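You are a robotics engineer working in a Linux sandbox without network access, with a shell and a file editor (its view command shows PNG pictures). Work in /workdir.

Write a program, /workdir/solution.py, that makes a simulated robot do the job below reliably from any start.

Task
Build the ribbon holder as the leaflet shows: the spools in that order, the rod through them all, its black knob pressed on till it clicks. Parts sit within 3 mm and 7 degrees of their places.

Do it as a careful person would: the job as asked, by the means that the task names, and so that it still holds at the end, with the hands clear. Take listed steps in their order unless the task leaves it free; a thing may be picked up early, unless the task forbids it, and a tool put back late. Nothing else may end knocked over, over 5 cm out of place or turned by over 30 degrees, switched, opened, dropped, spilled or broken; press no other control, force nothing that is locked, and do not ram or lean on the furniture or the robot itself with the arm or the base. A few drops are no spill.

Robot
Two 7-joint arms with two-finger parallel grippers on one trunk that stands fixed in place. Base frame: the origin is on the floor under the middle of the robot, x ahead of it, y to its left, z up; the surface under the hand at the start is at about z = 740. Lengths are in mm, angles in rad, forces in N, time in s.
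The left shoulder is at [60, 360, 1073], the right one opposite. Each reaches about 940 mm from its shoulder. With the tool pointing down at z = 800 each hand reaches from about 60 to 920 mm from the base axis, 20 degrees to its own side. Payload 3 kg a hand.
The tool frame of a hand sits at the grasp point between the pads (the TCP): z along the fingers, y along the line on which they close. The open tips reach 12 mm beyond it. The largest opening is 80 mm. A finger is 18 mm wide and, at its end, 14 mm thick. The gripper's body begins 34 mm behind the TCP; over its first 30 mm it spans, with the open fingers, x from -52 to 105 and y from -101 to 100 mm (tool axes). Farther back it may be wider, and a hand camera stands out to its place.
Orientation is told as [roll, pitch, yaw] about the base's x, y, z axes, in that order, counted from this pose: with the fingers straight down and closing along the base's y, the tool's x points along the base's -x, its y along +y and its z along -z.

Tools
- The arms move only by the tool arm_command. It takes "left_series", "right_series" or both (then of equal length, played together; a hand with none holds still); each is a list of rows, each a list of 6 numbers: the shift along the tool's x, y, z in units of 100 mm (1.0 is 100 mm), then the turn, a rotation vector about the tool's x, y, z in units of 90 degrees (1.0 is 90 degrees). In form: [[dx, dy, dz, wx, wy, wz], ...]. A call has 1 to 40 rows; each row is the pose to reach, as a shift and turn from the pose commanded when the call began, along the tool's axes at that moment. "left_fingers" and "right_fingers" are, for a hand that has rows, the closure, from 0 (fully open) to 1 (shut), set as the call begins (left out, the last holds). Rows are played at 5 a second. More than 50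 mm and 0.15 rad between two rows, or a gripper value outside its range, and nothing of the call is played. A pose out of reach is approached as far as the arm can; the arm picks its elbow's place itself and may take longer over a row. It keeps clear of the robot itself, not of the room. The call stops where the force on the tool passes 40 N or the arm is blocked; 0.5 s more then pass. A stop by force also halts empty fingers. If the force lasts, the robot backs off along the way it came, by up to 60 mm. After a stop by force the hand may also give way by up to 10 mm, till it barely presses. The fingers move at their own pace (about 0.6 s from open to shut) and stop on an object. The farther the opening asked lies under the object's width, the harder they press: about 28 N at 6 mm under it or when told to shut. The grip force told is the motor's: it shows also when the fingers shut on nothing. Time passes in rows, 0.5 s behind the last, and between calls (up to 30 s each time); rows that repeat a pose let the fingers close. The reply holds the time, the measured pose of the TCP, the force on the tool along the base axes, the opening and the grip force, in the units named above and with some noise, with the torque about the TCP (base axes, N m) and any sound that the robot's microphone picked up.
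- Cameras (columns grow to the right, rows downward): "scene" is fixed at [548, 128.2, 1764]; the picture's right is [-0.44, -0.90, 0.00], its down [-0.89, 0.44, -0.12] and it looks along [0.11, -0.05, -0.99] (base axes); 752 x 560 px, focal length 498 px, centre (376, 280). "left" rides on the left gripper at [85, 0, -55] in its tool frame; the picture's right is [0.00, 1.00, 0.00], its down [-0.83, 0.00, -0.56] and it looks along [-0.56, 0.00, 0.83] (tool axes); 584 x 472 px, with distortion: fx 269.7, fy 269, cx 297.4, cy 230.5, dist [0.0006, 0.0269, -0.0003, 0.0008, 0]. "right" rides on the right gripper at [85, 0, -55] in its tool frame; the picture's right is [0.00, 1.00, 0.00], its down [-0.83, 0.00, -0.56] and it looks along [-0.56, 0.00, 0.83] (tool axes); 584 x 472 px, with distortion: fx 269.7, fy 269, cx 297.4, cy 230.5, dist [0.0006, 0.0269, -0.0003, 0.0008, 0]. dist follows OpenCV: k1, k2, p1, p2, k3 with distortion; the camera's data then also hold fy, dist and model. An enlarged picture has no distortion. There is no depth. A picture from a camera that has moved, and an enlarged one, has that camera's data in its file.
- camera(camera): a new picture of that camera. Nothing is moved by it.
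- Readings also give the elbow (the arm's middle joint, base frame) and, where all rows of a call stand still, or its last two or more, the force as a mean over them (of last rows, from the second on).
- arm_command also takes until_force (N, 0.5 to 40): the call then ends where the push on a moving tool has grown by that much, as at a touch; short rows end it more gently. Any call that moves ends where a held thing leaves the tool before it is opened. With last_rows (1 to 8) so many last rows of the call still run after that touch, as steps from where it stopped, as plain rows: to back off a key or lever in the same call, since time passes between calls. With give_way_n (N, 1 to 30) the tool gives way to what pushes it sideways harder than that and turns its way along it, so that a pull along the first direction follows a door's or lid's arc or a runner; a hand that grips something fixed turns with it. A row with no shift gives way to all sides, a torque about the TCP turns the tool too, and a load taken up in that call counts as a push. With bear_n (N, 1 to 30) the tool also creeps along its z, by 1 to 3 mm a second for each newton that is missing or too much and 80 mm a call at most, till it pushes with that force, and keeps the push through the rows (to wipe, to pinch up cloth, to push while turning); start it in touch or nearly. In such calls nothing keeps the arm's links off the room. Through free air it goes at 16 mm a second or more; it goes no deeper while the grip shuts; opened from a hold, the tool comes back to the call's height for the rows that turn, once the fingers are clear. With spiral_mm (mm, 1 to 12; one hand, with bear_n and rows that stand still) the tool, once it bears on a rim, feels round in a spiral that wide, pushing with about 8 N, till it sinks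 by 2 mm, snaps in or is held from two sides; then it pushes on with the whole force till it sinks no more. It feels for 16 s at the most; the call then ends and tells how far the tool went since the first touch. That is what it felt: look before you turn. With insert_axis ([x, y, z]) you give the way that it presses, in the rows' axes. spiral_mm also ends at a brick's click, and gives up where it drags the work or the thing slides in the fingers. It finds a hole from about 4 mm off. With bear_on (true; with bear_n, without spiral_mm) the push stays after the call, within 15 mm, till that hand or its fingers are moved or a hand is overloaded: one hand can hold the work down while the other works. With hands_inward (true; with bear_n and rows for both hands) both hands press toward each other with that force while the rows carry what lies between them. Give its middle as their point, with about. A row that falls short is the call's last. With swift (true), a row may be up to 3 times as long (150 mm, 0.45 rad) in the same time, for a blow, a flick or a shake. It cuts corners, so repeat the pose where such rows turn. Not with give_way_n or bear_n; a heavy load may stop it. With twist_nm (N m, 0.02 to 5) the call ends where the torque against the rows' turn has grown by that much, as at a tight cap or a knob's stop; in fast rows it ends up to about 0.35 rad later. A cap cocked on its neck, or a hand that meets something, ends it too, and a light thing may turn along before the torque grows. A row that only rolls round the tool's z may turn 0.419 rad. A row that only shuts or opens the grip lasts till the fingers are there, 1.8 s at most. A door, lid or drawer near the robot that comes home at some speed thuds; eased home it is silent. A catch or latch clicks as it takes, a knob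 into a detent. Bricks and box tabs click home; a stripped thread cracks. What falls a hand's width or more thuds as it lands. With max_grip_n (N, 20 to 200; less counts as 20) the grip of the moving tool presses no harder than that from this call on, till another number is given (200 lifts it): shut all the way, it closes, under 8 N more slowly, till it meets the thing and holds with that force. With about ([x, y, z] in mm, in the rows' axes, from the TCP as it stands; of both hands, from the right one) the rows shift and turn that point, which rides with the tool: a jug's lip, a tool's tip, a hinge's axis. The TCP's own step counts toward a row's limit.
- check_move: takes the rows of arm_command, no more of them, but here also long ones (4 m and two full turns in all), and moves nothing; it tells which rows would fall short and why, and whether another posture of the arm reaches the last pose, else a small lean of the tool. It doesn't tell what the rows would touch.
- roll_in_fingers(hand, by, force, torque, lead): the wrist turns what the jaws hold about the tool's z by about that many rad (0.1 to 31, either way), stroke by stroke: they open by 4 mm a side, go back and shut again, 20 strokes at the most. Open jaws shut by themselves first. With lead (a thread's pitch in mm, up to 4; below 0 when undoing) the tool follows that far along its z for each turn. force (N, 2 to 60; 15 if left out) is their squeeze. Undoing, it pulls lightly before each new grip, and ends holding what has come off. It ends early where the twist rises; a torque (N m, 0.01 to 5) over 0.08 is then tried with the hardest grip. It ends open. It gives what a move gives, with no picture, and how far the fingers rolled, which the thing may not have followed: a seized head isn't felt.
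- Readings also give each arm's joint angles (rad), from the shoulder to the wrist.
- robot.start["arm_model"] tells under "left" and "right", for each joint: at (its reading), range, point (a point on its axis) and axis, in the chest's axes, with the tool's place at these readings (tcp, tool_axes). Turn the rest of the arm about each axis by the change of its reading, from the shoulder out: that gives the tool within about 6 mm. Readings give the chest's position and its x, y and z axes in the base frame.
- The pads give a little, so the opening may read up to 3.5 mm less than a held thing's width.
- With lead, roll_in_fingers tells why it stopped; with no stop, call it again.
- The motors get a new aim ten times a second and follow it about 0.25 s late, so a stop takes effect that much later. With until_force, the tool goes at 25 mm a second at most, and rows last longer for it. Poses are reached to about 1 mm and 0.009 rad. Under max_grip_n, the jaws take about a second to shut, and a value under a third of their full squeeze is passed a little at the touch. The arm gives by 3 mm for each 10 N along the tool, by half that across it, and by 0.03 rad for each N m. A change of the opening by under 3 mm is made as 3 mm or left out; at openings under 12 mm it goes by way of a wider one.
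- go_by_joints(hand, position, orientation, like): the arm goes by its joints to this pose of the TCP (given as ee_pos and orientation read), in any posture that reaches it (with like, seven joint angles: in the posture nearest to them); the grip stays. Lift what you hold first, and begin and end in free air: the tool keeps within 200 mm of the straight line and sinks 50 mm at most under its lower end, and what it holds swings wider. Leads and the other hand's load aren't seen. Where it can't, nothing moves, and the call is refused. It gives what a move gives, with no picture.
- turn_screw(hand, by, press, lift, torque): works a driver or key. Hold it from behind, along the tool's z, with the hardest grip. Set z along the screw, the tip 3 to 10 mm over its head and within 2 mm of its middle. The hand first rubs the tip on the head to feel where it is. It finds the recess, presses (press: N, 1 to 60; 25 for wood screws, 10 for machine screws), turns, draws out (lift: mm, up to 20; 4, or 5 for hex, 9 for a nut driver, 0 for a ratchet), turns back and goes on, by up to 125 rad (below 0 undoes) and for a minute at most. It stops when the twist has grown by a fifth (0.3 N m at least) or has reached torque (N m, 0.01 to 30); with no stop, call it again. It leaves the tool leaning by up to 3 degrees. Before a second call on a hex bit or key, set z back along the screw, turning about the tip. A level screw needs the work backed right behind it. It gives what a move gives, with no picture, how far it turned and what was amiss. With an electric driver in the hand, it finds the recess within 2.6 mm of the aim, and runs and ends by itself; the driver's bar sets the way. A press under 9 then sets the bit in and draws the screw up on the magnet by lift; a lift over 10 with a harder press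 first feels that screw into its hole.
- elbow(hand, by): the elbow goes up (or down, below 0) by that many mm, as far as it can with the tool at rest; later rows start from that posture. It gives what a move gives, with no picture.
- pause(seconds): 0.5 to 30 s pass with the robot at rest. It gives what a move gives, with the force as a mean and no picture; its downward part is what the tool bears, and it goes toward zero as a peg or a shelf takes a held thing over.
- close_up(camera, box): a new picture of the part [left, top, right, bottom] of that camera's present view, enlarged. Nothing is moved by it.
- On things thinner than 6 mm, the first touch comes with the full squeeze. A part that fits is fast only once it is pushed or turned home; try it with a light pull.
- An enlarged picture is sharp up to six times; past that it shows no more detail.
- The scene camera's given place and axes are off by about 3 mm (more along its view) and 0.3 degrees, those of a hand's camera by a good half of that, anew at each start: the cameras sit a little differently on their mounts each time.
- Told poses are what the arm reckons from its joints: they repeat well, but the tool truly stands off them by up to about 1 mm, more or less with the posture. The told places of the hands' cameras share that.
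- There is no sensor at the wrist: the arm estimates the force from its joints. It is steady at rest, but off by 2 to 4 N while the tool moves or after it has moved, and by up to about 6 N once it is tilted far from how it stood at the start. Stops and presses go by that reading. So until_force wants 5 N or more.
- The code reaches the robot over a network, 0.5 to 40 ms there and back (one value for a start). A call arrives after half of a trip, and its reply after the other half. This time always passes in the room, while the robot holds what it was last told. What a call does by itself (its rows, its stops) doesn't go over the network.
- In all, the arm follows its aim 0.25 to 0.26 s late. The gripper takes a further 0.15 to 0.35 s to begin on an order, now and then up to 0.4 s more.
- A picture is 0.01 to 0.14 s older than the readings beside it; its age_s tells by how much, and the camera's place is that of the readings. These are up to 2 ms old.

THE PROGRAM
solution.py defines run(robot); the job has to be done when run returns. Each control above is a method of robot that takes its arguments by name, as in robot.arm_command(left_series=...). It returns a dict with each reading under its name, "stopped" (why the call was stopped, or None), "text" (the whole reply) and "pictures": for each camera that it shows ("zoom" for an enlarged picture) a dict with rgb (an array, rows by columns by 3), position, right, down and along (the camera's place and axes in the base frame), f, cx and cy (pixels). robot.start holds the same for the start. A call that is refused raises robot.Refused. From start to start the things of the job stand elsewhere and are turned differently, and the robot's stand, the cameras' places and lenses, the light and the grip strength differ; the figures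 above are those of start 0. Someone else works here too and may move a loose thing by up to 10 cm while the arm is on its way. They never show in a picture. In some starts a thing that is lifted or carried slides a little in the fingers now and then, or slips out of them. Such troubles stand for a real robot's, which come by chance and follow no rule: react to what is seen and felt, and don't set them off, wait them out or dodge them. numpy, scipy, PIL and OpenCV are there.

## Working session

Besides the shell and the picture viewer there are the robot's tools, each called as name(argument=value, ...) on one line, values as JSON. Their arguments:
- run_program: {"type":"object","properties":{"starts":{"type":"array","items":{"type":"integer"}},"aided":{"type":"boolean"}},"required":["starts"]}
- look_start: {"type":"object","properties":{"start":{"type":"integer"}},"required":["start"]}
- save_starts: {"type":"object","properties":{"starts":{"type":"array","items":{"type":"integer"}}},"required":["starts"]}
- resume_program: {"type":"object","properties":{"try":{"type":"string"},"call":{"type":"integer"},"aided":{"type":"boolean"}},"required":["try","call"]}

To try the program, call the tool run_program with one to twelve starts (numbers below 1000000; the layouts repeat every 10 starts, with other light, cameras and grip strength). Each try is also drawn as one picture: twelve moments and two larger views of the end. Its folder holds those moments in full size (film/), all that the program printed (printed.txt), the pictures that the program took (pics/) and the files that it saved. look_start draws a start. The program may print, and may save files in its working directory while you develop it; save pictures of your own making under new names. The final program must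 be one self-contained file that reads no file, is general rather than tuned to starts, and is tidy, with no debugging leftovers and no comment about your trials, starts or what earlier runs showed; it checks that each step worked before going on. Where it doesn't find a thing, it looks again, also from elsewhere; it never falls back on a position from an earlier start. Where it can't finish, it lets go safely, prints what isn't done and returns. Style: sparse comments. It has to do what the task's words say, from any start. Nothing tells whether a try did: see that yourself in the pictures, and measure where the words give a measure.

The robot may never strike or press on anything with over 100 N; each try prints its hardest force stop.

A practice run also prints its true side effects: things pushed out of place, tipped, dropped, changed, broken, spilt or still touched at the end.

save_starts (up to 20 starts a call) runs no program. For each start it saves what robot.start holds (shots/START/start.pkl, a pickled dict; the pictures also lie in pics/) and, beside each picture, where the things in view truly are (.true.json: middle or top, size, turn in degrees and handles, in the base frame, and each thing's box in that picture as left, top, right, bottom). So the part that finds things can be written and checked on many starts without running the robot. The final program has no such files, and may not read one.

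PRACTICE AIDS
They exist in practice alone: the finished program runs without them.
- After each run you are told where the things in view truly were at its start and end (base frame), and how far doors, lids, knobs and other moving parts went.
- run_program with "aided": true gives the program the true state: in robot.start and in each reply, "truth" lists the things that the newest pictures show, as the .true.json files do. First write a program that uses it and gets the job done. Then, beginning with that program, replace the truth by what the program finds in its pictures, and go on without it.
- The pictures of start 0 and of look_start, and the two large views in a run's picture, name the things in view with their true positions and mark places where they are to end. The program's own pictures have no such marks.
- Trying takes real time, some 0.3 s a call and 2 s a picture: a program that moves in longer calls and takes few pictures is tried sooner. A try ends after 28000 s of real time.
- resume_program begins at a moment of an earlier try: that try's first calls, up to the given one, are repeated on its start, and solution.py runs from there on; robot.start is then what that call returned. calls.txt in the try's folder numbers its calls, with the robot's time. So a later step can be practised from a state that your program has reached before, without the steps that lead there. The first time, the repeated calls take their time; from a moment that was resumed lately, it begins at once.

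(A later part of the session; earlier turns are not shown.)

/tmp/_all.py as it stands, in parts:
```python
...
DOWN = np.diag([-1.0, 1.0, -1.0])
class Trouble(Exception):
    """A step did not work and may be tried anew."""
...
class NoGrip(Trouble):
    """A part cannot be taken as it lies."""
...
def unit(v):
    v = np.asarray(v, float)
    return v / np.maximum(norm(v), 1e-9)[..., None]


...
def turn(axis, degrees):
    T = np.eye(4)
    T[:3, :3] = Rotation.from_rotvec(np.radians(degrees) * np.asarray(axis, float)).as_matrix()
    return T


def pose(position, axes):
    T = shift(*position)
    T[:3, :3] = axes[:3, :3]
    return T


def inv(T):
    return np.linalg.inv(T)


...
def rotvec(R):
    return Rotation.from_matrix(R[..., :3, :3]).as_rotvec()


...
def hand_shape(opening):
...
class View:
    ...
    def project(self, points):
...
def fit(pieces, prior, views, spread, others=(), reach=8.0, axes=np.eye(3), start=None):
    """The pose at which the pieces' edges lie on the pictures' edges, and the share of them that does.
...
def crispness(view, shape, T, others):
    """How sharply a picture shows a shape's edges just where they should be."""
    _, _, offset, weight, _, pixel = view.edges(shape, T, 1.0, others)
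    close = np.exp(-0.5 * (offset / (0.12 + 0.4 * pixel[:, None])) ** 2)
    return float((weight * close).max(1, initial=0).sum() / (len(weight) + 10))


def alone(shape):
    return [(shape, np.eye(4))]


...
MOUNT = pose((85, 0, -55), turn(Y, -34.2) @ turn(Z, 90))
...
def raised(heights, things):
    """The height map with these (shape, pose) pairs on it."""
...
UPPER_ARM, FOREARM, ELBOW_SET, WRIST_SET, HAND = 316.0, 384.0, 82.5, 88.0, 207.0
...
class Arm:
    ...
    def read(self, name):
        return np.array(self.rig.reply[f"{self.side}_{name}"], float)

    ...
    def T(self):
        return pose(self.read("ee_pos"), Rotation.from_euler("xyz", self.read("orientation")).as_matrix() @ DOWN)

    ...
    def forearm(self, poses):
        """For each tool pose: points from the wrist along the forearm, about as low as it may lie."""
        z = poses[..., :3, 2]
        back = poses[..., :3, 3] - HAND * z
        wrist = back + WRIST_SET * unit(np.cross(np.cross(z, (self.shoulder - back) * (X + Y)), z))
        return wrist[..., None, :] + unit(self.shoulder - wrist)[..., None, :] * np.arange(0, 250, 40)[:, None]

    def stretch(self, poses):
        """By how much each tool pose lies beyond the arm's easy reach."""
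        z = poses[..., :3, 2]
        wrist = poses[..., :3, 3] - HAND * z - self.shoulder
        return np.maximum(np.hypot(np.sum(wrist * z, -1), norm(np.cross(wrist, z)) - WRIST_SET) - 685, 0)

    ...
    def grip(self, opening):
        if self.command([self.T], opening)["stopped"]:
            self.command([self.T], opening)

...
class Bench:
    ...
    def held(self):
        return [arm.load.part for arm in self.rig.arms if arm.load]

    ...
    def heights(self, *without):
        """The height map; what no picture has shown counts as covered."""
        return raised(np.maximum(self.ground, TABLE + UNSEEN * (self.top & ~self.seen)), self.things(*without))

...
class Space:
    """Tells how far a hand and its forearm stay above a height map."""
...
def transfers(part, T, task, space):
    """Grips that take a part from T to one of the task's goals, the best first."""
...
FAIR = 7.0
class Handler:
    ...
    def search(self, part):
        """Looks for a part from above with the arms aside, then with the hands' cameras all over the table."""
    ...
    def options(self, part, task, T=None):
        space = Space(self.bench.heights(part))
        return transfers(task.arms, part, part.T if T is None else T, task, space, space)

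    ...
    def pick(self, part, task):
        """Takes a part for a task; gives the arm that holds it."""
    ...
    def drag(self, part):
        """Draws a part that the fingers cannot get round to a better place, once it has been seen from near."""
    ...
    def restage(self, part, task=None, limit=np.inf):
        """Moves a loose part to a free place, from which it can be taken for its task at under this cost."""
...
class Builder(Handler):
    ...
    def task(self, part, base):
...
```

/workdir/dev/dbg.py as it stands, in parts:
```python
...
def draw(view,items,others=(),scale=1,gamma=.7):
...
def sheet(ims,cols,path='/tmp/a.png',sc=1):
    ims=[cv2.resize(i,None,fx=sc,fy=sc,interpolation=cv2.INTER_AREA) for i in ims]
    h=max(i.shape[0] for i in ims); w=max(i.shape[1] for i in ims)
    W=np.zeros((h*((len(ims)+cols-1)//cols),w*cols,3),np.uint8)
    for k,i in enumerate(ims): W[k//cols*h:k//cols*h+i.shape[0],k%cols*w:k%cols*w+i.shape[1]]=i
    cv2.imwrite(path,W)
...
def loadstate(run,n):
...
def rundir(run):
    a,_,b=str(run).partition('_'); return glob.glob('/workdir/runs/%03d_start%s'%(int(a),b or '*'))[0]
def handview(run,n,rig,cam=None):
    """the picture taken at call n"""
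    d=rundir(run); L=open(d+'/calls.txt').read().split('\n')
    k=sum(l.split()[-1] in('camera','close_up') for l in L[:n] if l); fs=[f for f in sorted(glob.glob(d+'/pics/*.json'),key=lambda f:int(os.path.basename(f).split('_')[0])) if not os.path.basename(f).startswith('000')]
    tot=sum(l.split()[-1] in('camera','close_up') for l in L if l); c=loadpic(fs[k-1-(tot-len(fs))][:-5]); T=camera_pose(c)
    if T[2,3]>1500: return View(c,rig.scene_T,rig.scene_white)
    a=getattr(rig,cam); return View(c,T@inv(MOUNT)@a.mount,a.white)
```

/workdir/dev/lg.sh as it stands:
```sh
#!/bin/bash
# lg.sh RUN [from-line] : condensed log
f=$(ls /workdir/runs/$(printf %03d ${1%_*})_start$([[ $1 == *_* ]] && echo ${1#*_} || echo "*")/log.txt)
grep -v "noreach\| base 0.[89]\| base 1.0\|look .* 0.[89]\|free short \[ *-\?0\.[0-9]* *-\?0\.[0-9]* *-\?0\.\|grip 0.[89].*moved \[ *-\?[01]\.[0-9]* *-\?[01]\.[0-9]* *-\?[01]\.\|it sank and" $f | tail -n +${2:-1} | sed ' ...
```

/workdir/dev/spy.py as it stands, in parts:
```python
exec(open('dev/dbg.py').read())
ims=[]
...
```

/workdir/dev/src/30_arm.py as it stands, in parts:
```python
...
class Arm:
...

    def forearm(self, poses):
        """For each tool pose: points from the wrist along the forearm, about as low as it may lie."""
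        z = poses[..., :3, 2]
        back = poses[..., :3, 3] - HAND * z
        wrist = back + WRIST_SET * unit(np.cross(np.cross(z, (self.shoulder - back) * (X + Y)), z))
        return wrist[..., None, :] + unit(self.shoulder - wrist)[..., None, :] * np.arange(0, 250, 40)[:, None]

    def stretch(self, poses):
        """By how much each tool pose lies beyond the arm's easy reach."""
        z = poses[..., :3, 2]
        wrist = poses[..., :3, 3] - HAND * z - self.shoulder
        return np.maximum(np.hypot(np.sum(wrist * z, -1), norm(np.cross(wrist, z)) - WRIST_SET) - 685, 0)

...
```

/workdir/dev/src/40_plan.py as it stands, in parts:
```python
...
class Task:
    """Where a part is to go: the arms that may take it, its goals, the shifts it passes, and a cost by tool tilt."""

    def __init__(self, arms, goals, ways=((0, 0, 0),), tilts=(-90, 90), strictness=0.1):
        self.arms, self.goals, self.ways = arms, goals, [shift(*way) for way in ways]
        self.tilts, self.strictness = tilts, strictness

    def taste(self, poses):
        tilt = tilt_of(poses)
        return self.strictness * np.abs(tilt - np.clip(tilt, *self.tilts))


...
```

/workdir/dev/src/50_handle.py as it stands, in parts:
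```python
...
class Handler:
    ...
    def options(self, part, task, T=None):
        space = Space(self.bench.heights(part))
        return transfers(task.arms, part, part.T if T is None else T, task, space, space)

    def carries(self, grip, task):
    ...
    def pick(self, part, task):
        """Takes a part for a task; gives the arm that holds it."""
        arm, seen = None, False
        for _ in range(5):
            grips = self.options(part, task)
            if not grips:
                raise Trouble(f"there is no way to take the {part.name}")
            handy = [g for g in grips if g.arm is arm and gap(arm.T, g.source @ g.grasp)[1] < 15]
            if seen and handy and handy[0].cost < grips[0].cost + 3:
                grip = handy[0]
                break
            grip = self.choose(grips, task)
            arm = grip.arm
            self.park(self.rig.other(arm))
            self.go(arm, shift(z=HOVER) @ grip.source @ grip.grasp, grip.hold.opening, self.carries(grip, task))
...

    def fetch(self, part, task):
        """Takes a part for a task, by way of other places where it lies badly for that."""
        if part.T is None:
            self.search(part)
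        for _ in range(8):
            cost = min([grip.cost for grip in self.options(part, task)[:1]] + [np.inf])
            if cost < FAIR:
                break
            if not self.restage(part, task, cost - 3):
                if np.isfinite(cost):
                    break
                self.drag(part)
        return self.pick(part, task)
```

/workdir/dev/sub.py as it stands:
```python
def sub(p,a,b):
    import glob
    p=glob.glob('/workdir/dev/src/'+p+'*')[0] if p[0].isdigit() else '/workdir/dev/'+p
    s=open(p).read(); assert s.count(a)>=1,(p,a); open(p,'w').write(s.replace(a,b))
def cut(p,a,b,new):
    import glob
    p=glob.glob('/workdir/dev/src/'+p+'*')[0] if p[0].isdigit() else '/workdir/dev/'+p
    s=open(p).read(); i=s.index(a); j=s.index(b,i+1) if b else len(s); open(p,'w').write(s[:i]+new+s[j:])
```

```bash
cd /workdir && cat > /tmp/e.py <<'EOF'
exec(open('dev/sub.py').read())
cut('30','    def forearm(','    def stretch(','''    def forearm(self, poses):
        """For each tool pose: points from the wrist along the forearm, in the postures that the arm may pick."""
        z = poses[..., :3, 2]
        back = poses[..., :3, 3] - HAND * z
        side = unit(np.cross(z, (self.shoulder - back) * (X + Y)))
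        wrists = [back + WRIST_SET * unit(np.cross(side, z) + k * side) for k in (-0.75, 0, 0.75)]
        return np.stack([w + unit(self.shoulder - w) * d for w in wrists for d in range(0, 250, 40)], -2)

''')
# planning ahead
sub('40','''    """Where a part is to go: the arms that may take it, its goals, the shifts it passes, and a cost by tool tilt."""
''','''    """Where a part is to go: the arms that may take it, its goals, the shifts it passes, and a cost by tool tilt.

    `before` holds the parts that will have gone to other poses by then.
    """
''')
sub('40','''        self.tilts, self.strictness = tilts, strictness
''','''        self.tilts, self.strictness, self.before = tilts, strictness, {}
''')
sub('50','''        space = Space(self.bench.heights(part))
        return transfers(task.arms, part, part.T if T is None else T, task, space, space)
''','''        heights = raised(self.bench.heights(part, *task.before), [(p.shape, U) for p, U in task.before.items()])
        return transfers(part, part.T if T is None else T, task, Space(heights))
''')
sub('50','raise Trouble(f"there is no way to take the {part.name}")','raise NoGrip(f"there is no way to take the {part.name}")')
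cut('50','    def fetch(',None,'''    def shove_aside(self, part, task=None):
        if not (task and self.restage(part, task)) and not self.restage(part):
            self.drag(part)

    def make_ready(self, part, task):
        """Brings a part to a better place if it lies badly for its task."""
        for _ in range(8):
            cost = min([grip.cost for grip in self.options(part, task)[:1]] + [np.inf])
            with suppress(NoGrip):
                if self.bench.on_top_of(part):
                    self.shove_aside(self.bench.on_top_of(part)[0])
                elif cost < FAIR:
                    return
                elif not self.restage(part, task, cost - 3):
                    if np.isfinite(cost):
                        return
                    self.drag(part)

    def fetch(self, part, task):
        """Takes a part for a task; gives the arm that holds it."""
        if part.T is None or part.lost:
            self.search(part)
        for _ in range(2):
            self.make_ready(part, task)
            with suppress(NoGrip):
                return self.pick(part, task)
        raise Trouble(f"the {part.name} cannot be taken")
''')
sub('50','''        """Takes a part for a task; gives the arm that holds it."""
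        arm, seen = None, False''','''        """Takes a part from where it lies; gives the arm that holds it."""
        arm, seen = None, False''')
EOF
python3 /tmp/e.py; dev/lg.sh 32_113 1 130 | sed -n '14,75p'
```

```text
 21 mounts ['[-1.7 -1.6 -0.4] [ 0. 0. -0.]', '[1.1 0. 2.2] [-0. 0. 0.]']
 21 == lay_base wall 94
 21 restage first panel 
 25 look panel 0.77 [632.1 -3.8 745.6] moved [-0.2 -0.5 -0.4] [-1.9 3.6 -0.1]
 29 picked first panel left c1.1 [632.4 -17.4 756.6] y-91.7 t2.1 -> [616. 440. 756.5] y89.8 t4.1 w47.2
 31 STOP stopped in row 13 (left hand): the held thing left the tool; the commanded pose is now the
 31 TROUBLE in restage the left arm stopped on its way: stopped in row 13 (left hand): the held thing left the tool; the commanded
 31 == clear_hands wall 123
 32 TROUBLE the first panel slipped out of the fingers
 37 search first panel
 38 find first panel False False
 42 find first panel False False
 48 find first panel False False
 51 find first panel False False
 57 find first panel False False
 62 find first panel False False
 67 find first panel False False
 73 find first panel False False
 76 find first panel False False
 82 find first panel False False
 87 find first panel False False
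 92 find first panel False False
 92 TROUBLE in search the first panel is nowhere to be seen
 92 search second panel
 96 find second panel [616.1 127.3 786.2] [ 0.8 -0.6 0.1]
 96 == lay_base wall 252
104 picked base left c1.9 [824.3 80.5 765.4] y-43.5 t-12.0 -> [710.7 19.8 765.7] y160.0 t-12.0 w34.6
109 feel left hit short [1. 0.1 3.5] F [-0.1 0.9 0.5]
112 == lower first panel wall 300
112 restage first panel 
112 drag first panel
112 TROUBLE in drag the first panel can be neither taken nor drawn nearer
112 == clear_hands wall 301
118 search first panel
119 find first panel False False
122 find first panel False False
127 find first panel False False
130 find first panel False False
136 find first panel False False
141 find first panel False False
147 find first panel [616. 130.8 753.9] [ 0.8 -0.5 0. ]
147 == lower first panel wall 373
147 restage first panel 
147 drag first panel
147 TROUBLE in drag the first panel can be neither taken nor drawn nearer
147 == clear_hands wall 374
151 == lower first panel wall 386
151 restage first panel 
151 drag first panel
151 TROUBLE in drag the first panel can be neither taken nor drawn nearer
151 == clear_hands wall 387
153 == lower first panel wall 395
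153 restage first panel 
153 drag first panel
153 TROUBLE in drag the first panel can be neither taken nor drawn nearer
153 == clear_hands wall 397
155 == lower first panel wall 404
155 restage first panel 
155 drag first panel
155 TROUBLE in drag the first panel can be neither taken nor drawn nearer
155 == clear_hands wall 405
157 == lower first panel wall 414
```

```bash
cd /workdir && python3 - <<'EOF'
import re,glob,collections
D=collections.defaultdict(list); G=collections.defaultdict(list)
for f in sorted(glob.glob('runs/032_*/log.txt')):
    step=None
    for l in open(f):
        m=re.search(r'== (\w+) ?(\w*) ?(\w*)',l)
        if m: step=m[1] if m[1]!='lower' else m[3]
        m=re.match(r' *(\d+) +base (\d\.\d+)',l)
        if m: D[step].append((float(m[2]),f[15:18],m[1]))
        m=re.match(r' *(\d+) +grip (\d\.\d+)',l)
        if m: G[step].append((float(m[2]),f[15:18],m[1]))
for nm,DD in (('base',D),('grip',G)):
  for k,v in DD.items():
    v.sort(); print(nm,k,len(v),'med',v[len(v)//2][0],' '.join('%.2f(%s@%s)'%x for x in v[:11]))
EOF
dev/lg.sh 32_116 1 125 | sed -n '/thread_rod/,$p' | head -48
```

```text
base panel 55 med 0.96 0.86(15/@88) 0.86(17/@208) 0.86(17/@82) 0.87(11/@92) 0.87(15/@76) 0.87(17/@211) 0.88(11/@80) 0.88(14/@64) 0.89(12/@49) 0.89(15/@79) 0.89(15/@91)
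base spool 80 med 0.94 0.77(16/@203) 0.83(16/@108) 0.83(18/@280) 0.84(10/@217) 0.85(10/@227) 0.85(11/@181) 0.86(10/@143) 0.87(10/@134) 0.87(12/@127) 0.87(12/@221) 0.87(18/@290)
base thread_rod 24 med 0.9 0.80(15/@260) 0.81(14/@219) 0.82(12/@241) 0.83(16/@224) 0.84(10/@245) 0.85(10/@242) 0.86(10/@240) 0.87(12/@247) 0.87(15/@262) 0.87(16/@230) 0.88(11/@280)
base press_knob 38 med 0.91 0.54(14/@448) 0.55(14/@555) 0.56(15/@323) 0.57(14/@443) 0.57(14/@550) 0.58(14/@287) 0.58(14/@339) 0.59(14/@282) 0.59(14/@334) 0.59(14/@498) 0.60(14/@389)
base rail 24 med 0.97 0.92(10/@297) 0.93(16/@388) 0.94(11/@389) 0.94(15/@485) 0.94(17/@669) 0.95(10/@300) 0.95(12/@334) 0.95(15/@488) 0.96(11/@386) 0.96(14/@634) 0.96(18/@732)
base clear_hands 56 med 0.89 0.58(15/@307) 0.62(14/@589) 0.64(14/@534) 0.70(14/@319) 0.71(14/@482) 0.73(14/@373) 0.81(18/@59) 0.82(13/@118) 0.82(13/@151) 0.82(13/@153) 0.82(13/@157)
grip lay_base 14 med 0.83 0.78(17/@50) 0.79(10/@32) 0.79(11/@48) 0.79(18/@49) 0.79(18/@70) 0.80(19/@32) 0.82(14/@32) 0.83(12/@32) 0.84(16/@32) 0.94(15/@32) 0.95(18/@32)
grip panel 66 med 0.9 0.44(18/@129) 0.70(18/@123) 0.75(12/@52) 0.75(12/@58) 0.75(16/@58) 0.75(17/@217) 0.77(12/@102) 0.78(16/@52) 0.79(10/@70) 0.79(17/@211) 0.80(12/@96)
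grip spool 42 med 0.96 0.92(11/@235) 0.92(14/@152) 0.92(16/@185) 0.92(18/@216) 0.93(11/@172) 0.93(12/@179) 0.94(15/@154) 0.94(18/@237) 0.95(10/@134) 0.95(10/@175) 0.95(11/@257)
grip thread_rod 24 med 0.97 0.85(18/@303) 0.90(15/@260) 0.91(12/@241) 0.91(14/@217) 0.91(17/@339) 0.92(11/@280) 0.92(16/@224) 0.93(10/@240) 0.97(10/@242) 0.97(10/@245) 0.97(12/@243)
grip press_knob 43 med 0.89 0.71(12/@280) 0.74(15/@328) 0.74(15/@416) 0.75(16/@255) 0.77(14/@394) 0.78(15/@373) 0.79(14/@247) 0.79(18/@675) 0.80(16/@366) 0.81(16/@260) 0.83(14/@287)
grip rail 24 med 0.97 0.94(16/@397) 0.96(11/@395) 0.96(12/@331) 0.96(12/@339) 0.96(14/@640) 0.97(10/@297) 0.97(10/@300) 0.97(10/@306) 0.97(11/@386) 0.97(11/@389) 0.97(12/@334)
grip clear_hands 15 med 0.81 0.71(14/@410) 0.73(14/@356) 0.73(18/@641) 0.78(14/@303) 0.78(15/@380) 0.80(14/@572) 0.81(14/@465) 0.81(15/@336) 0.82(14/@253) 0.84(16/@277) 0.85(15/@293)
213 == thread_rod wall 568
221 picked rod right c3.2 [ 674. -446.7 771.6] y-4.2 t-21.8 -> [ 732.2 -167.5 785.8] y109.6 t-21.8 w20.9
226 grip 0.97 [ 800.2 -362.9 778.5] moved [-1. 2.2 -0.5] [ 0.9 0.3 -0.2]
234 feel right free short [1. 0.6 0.3] F [ 0.1 -0.9 0. ]
238 feel right hit short [ 1.4 -2.9 0.2] F [ 0.8 -2.5 -0.8]
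238 == press_knob wall 641
249 picked knob left c3.9 [ 660.2 -202.6 757.5] y0.1 t-31.7 -> [663.9 28.3 780.8] y109.3 t58.4 w20.9
254 feel right hit short [ 0.7 -5. 0.2] F [-1. -2.4 -2. ]
255 grip 0.75 [657.7 43.7 807.4] moved [-0.3 0.4 -0.2] [1.4 0.5 0. ]
255 base 0.63 [698.3 -73.2 750.5] moved [-1.2 0.9 -0.5] [-0. -0. 0.1]
258 feel left hit short [ 0.6 4.1 21.5] F [-2.2 2.6 0.3]
260 base 0.64 [696.4 -67.6 750. ] moved [-1.9 5.7 -1. ] [-0. -0. 0.6]
264 feel left hit short [-1.4 7.2 0.2] F [-1.7 1.6 0. ]
265 squeeze 22 [662. 34.8 789.1] [ 741. -200.7 788.6] [-12.3 20.6 3.3] [ 8.4 -18.8 0.8]
266 squeeze 30 [663.8 34.3 789.6] [ 740.7 -201.4 789.4] [-14.7 27.6 4.2] [ 11.6 -27. 1.3]
267 squeeze 2 [658.8 37.1 787.8] [ 742. -199.5 786.6] [-1.4 1.1 -0.5] [-0.6 -0.1 0. ]
270 TROUBLE in press_knob the knob did not click
270 == clear_hands wall 774
272 put_away left
277 grip 0.84 [607.2 123. 782.3] moved [-1.5 0.8 2.7] [2.8 4.7 0. ]
283 look knob 0.74 [584.8 136. 715.7] moved [-22.7 13.7 -31.1] [ 41. 154.8 -8.2]
283 find knob False False
292 search knob
294 find knob [622.6 114.6 751. ] [-0.9 0.5 -0. ]
294 == press_knob wall 849
302 feel left free short [0.3 0.2 1.1] F [-3.3 -0.3 -1.3]
304 picked knob left c4.6 [615.9 117.7 757.9] y147.9 t37.7 -> [658.8 42. 784.9] y109.9 t37.7 w20.9
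311 feel right hit short [ 7.2 -21.4 -1.1] F [-0.9 -0.6 0.6]
312 base 0.67 [694.3 -61.1 750. ] moved [-0.8 -1.7 -1. ] [-0. -0. -0.1]
314 feel left hit short [ 0.1 1.1 15.5] F [-0.9 0.5 0.3]
320 feel left free short [-0.5 -0.3 1. ] F [-1.9 2.5 -1.1]
321 squeeze 22 [660. 36. 787.9] [ 740.1 -190.2 785.3] [-13.2 19.7 2.6] [ 7.6 -18.9 0.4]
322 squeeze 30 [661.9 34.1 788. ] [ 738.9 -189.3 785.3] [-18.1 27.7 6. ] [ 9.6 -24.9 0.9]
323 squeeze 2 [658.2 35.7 786.7] [ 739.7 -186.4 783. ] [-2.7 0.6 -0.3] [ 0.6 -3. 0. ]
326 TROUBLE in press_knob the knob did not click
326 == clear_hands wall 980
328 put_away left
345 == press_knob wall 1025
355 picked knob left c4.5 [611.3 117. 756.7] y145.9 t37.8 -> [660. 39.2 783.5] y109.6 t37.8 w21.2
361 feel right free short [-0.2 -1.1 -0.3] F [ 3.2 -2.8 1.5]
364 feel left hit short [ 0.2 -0.5 12.3] F [-0.1 -0.7 0.8]
370 feel left hit short [-0.8 4.7 0.4] F [-2.4 0.8 -1.5]
371 SOUND heard: snap
371 squeeze 22 [661.4 40.6 781.8] [ 735.5 -176. 785.4] [-11.6 19. -0.7] [ 6.9 -21. -0.7]
372 squeeze 2 [658.8 41.1 782.4] [ 735.9 -174.7 784.9] [-0.4 1.2 -1.8] [ 1.2 -3.9 0.9]
375 == lower top rail wall 1143
385 picked top rail right c0.9 [ 752.2 -379.6 763.4] y-4.4 t19.7 -> [693.4 -58.9 840.7] y109.8 t20.1 w33.1
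396 feel right free short [-0.9 -0.5 6.5] F [ 0.7 -0.1 12.3]
```

```bash
cd /workdir && cat > /tmp/k2.py <<'EOF'
exec(open('dev/dbg.py').read())
import re
ims=[]
for s in (110,112,114,115,116,117,118):
    run='32_%d'%s; L=open(rundir(run)+'/log.txt').read().split('\n'); sts=sorted(int(f[-7:-4]) for f in glob.glob(rundir(run)+'/st*.pkl')); held=None; c=0; kz=1
    for l in L:
        m=re.search(r'picked (\w+).* (left|right) c\S+ \[(.*?)\] y(\S+) t(\S+) ->',l)
        if m: held=(m[2],float(m[5])) if m[1]=='knob' else None
        m=re.match(r' *(\d+) +grip (\S+) \[(.*?)\] moved',l)
        if m and held and (c<4 or s==116):
            c+=1; n=int(m[1]); B,b,rig=loadstate(run,max(k for k in sts if k<=n)); arm=getattr(rig,held[0])
            v=handview(run,n,rig,held[0]); T=v.T@inv(arm.mount); v.blockers=[(hand_shape(21),T)]
            p=np.array(m[3].split(),float)
            up=(T@turn(Y,-held[1])@pose((0,0,0),DOWN))
            if s==116 and n>300: up=T@turn(Y,-held[1])@turn(Y,-90)
            out=[]
            for a in (0,-20,20,-40,40,-60,60,-90,90):
                P=pose(p,turn(T[:3,1],a)@up)
                U,sh=fit(alone(b.knob.shape),P,[v],np.array([0.6,4,.3,5,.5,.5]),[],5.5,(T@MOUNT)[:3,:3])
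                out.append((crispness(v,b.knob.shape,U,[])+.3*sh,sh,np.degrees(rotvec(U@inv(up)))@T[:3,1],U))
            best=max(out,key=lambda o:o[0])
            print(s,n,'first %.2f %.2f %.0f | best %.2f %.2f %.0f |'%(*out[0][:3],*best[:3]),' '.join('%.0f:%.2f'%(o[2],o[0]) for o in sorted(out,key=lambda o:o[2])))
            im=draw(v,[(b.knob.shape,best[3])],gamma=.5,scale=2); cc=(2*v.project(p)).astype(int); im=np.pad(im,((110,110),(110,110),(0,0)))[cc[1]:cc[1]+220,cc[0]:cc[0]+220].copy()
            cv2.putText(im,'%d %d'%(s,n),(5,20),0,.7,(0,0,255),2); ims.append(im)
sheet(ims,7,sc=.9)
EOF
python3 /tmp/k2.py
```

```text
110 270 first 0.85 0.91 -2 | best 0.86 0.94 -3 | -90:0.31 -63:0.36 -38:0.44 -3:0.86 -2:0.85 10:0.65 43:0.40 63:0.38 90:0.37
110 274 first 0.82 0.90 -1 | best 0.82 0.90 -1 | -90:0.34 -61:0.31 -38:0.35 -7:0.65 -1:0.82 12:0.58 42:0.41 60:0.37 90:0.43
112 280 first 0.41 0.66 1 | best 0.57 0.86 -45 | -88:0.38 -60:0.51 -45:0.57 -21:0.42 1:0.41 20:0.43 38:0.42 56:0.46 88:0.43
112 305 first 0.72 0.91 2 | best 0.74 0.90 -4 | -89:0.55 -69:0.44 -40:0.34 -4:0.74 2:0.72 14:0.63 44:0.50 64:0.45 92:0.45
112 309 first 0.65 0.88 1 | best 0.66 0.88 -4 | -89:0.47 -66:0.40 -42:0.36 -4:0.66 1:0.65 12:0.64 47:0.49 55:0.46 89:0.44
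114 247 first 0.58 0.80 -11 | best 0.58 0.80 -11 | -91:0.32 -61:0.37 -27:0.55 -20:0.44 -11:0.58 18:0.40 39:0.37 58:0.29 87:0.38
114 253 first 0.69 0.93 -11 | best 0.69 0.93 -11 | -96:0.35 -60:0.45 -34:0.57 -20:0.55 -11:0.69 17:0.47 38:0.40 65:0.45 83:0.38
114 282 first 0.75 0.92 2 | best 0.75 0.92 2 | -91:0.44 -62:0.37 -38:0.40 -10:0.49 2:0.75 15:0.52 48:0.42 69:0.46 88:0.45
114 287 first 0.58 0.83 2 | best 0.58 0.83 2 | -88:0.37 -56:0.35 -45:0.40 -16:0.47 2:0.58 29:0.56 37:0.51 59:0.46 84:0.41
115 293 first 0.62 0.84 1 | best 0.65 0.92 -2 | -90:0.29 -59:0.33 -41:0.28 -2:0.65 1:0.62 12:0.56 44:0.39 60:0.40 91:0.39
115 323 first 0.74 0.91 0 | best 0.74 0.93 -4 | -90:0.29 -54:0.39 -42:0.41 -4:0.74 0:0.74 12:0.57 47:0.42 68:0.39 89:0.49
115 328 first 0.47 0.61 5 | best 0.53 0.78 -15 | -90:0.39 -62:0.40 -41:0.31 -15:0.53 5:0.47 12:0.41 40:0.40 56:0.42 91:0.35
115 336 first 0.60 0.89 -10 | best 0.60 0.89 -10 | -90:0.42 -60:0.42 -37:0.40 -18:0.59 -10:0.60 32:0.47 41:0.47 59:0.46 91:0.42
116 255 first 0.52 0.77 -2 | best 0.71 0.85 55 | -91:0.48 -59:0.48 -39:0.45 -21:0.54 -2:0.52 24:0.54 47:0.69 55:0.71 90:0.50
116 260 first 0.50 0.72 -3 | best 0.63 0.91 -18 | -90:0.25 -56:0.46 -36:0.53 -18:0.63 -3:0.50 24:0.50 38:0.53 57:0.59 91:0.57
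116 277 first 0.46 0.84 1 | best 0.59 0.87 39 | -90:0.44 -56:0.40 -41:0.50 -23:0.48 1:0.46 21:0.53 39:0.59 67:0.56 91:0.50
116 312 first 0.68 0.89 -4 | best 0.70 0.89 -12 | -93:0.35 -60:0.41 -42:0.52 -12:0.70 -4:0.68 11:0.48 47:0.53 60:0.47 83:0.50
116 316 first 0.85 0.94 -9 | best 0.85 0.94 -9 | -94:0.43 -62:0.40 -23:0.55 -13:0.75 -9:0.85 22:0.55 38:0.46 67:0.54 93:0.44
116 331 first 0.71 0.90 -10 | best 0.72 0.88 -29 | -96:0.50 -63:0.37 -29:0.72 -18:0.65 -10:0.71 17:0.50 45:0.55 58:0.50 92:0.47
116 362 first 0.66 0.89 -2 | best 0.66 0.89 -2 | -95:0.41 -61:0.38 -37:0.40 -13:0.58 -4:0.54 -2:0.66 43:0.46 64:0.51 89:0.45
116 366 first 0.63 0.81 -2 | best 0.63 0.81 -2 | -90:0.34 -58:0.49 -36:0.49 -13:0.60 -5:0.53 -2:0.63 45:0.47 67:0.49 85:0.49
117 582 first 0.47 0.82 1 | best 0.52 0.87 -90 | -90:0.52 -64:0.45 -38:0.31 -17:0.33 1:0.47 21:0.43 41:0.42 65:0.38 97:0.49
117 606 first 0.77 0.90 3 | best 0.77 0.90 3 | -90:0.37 -67:0.44 -40:0.43 -9:0.51 3:0.77 14:0.62 46:0.46 61:0.48 90:0.46
117 610 first 0.82 0.93 2 | best 0.82 0.93 2 | -89:0.41 -67:0.45 -42:0.34 -4:0.69 2:0.82 15:0.64 47:0.52 53:0.52 90:0.47
118 641 first 0.46 0.73 -2 | best 0.46 0.73 -2 | -92:0.32 -60:0.30 -42:0.24 -18:0.30 -2:0.46 24:0.38 51:0.24 61:0.26 97:0.30
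118 675 first 0.49 0.79 -3 | best 0.59 0.86 -38 | -88:0.33 -56:0.50 -38:0.59 -24:0.41 -3:0.49 23:0.33 37:0.38 61:0.30 94:0.35
118 702 first 0.59 0.73 -1 | best 0.59 0.73 -1 | -89:0.49 -63:0.45 -42:0.33 -14:0.46 -1:0.59 14:0.58 43:0.46 61:0.41 89:0.46
118 706 first 0.70 0.83 1 | best 0.70 0.83 1 | -89:0.51 -65:0.40 -39:0.43 -13:0.41 1:0.70 16:0.56 46:0.44 59:0.47 92:0.46
```

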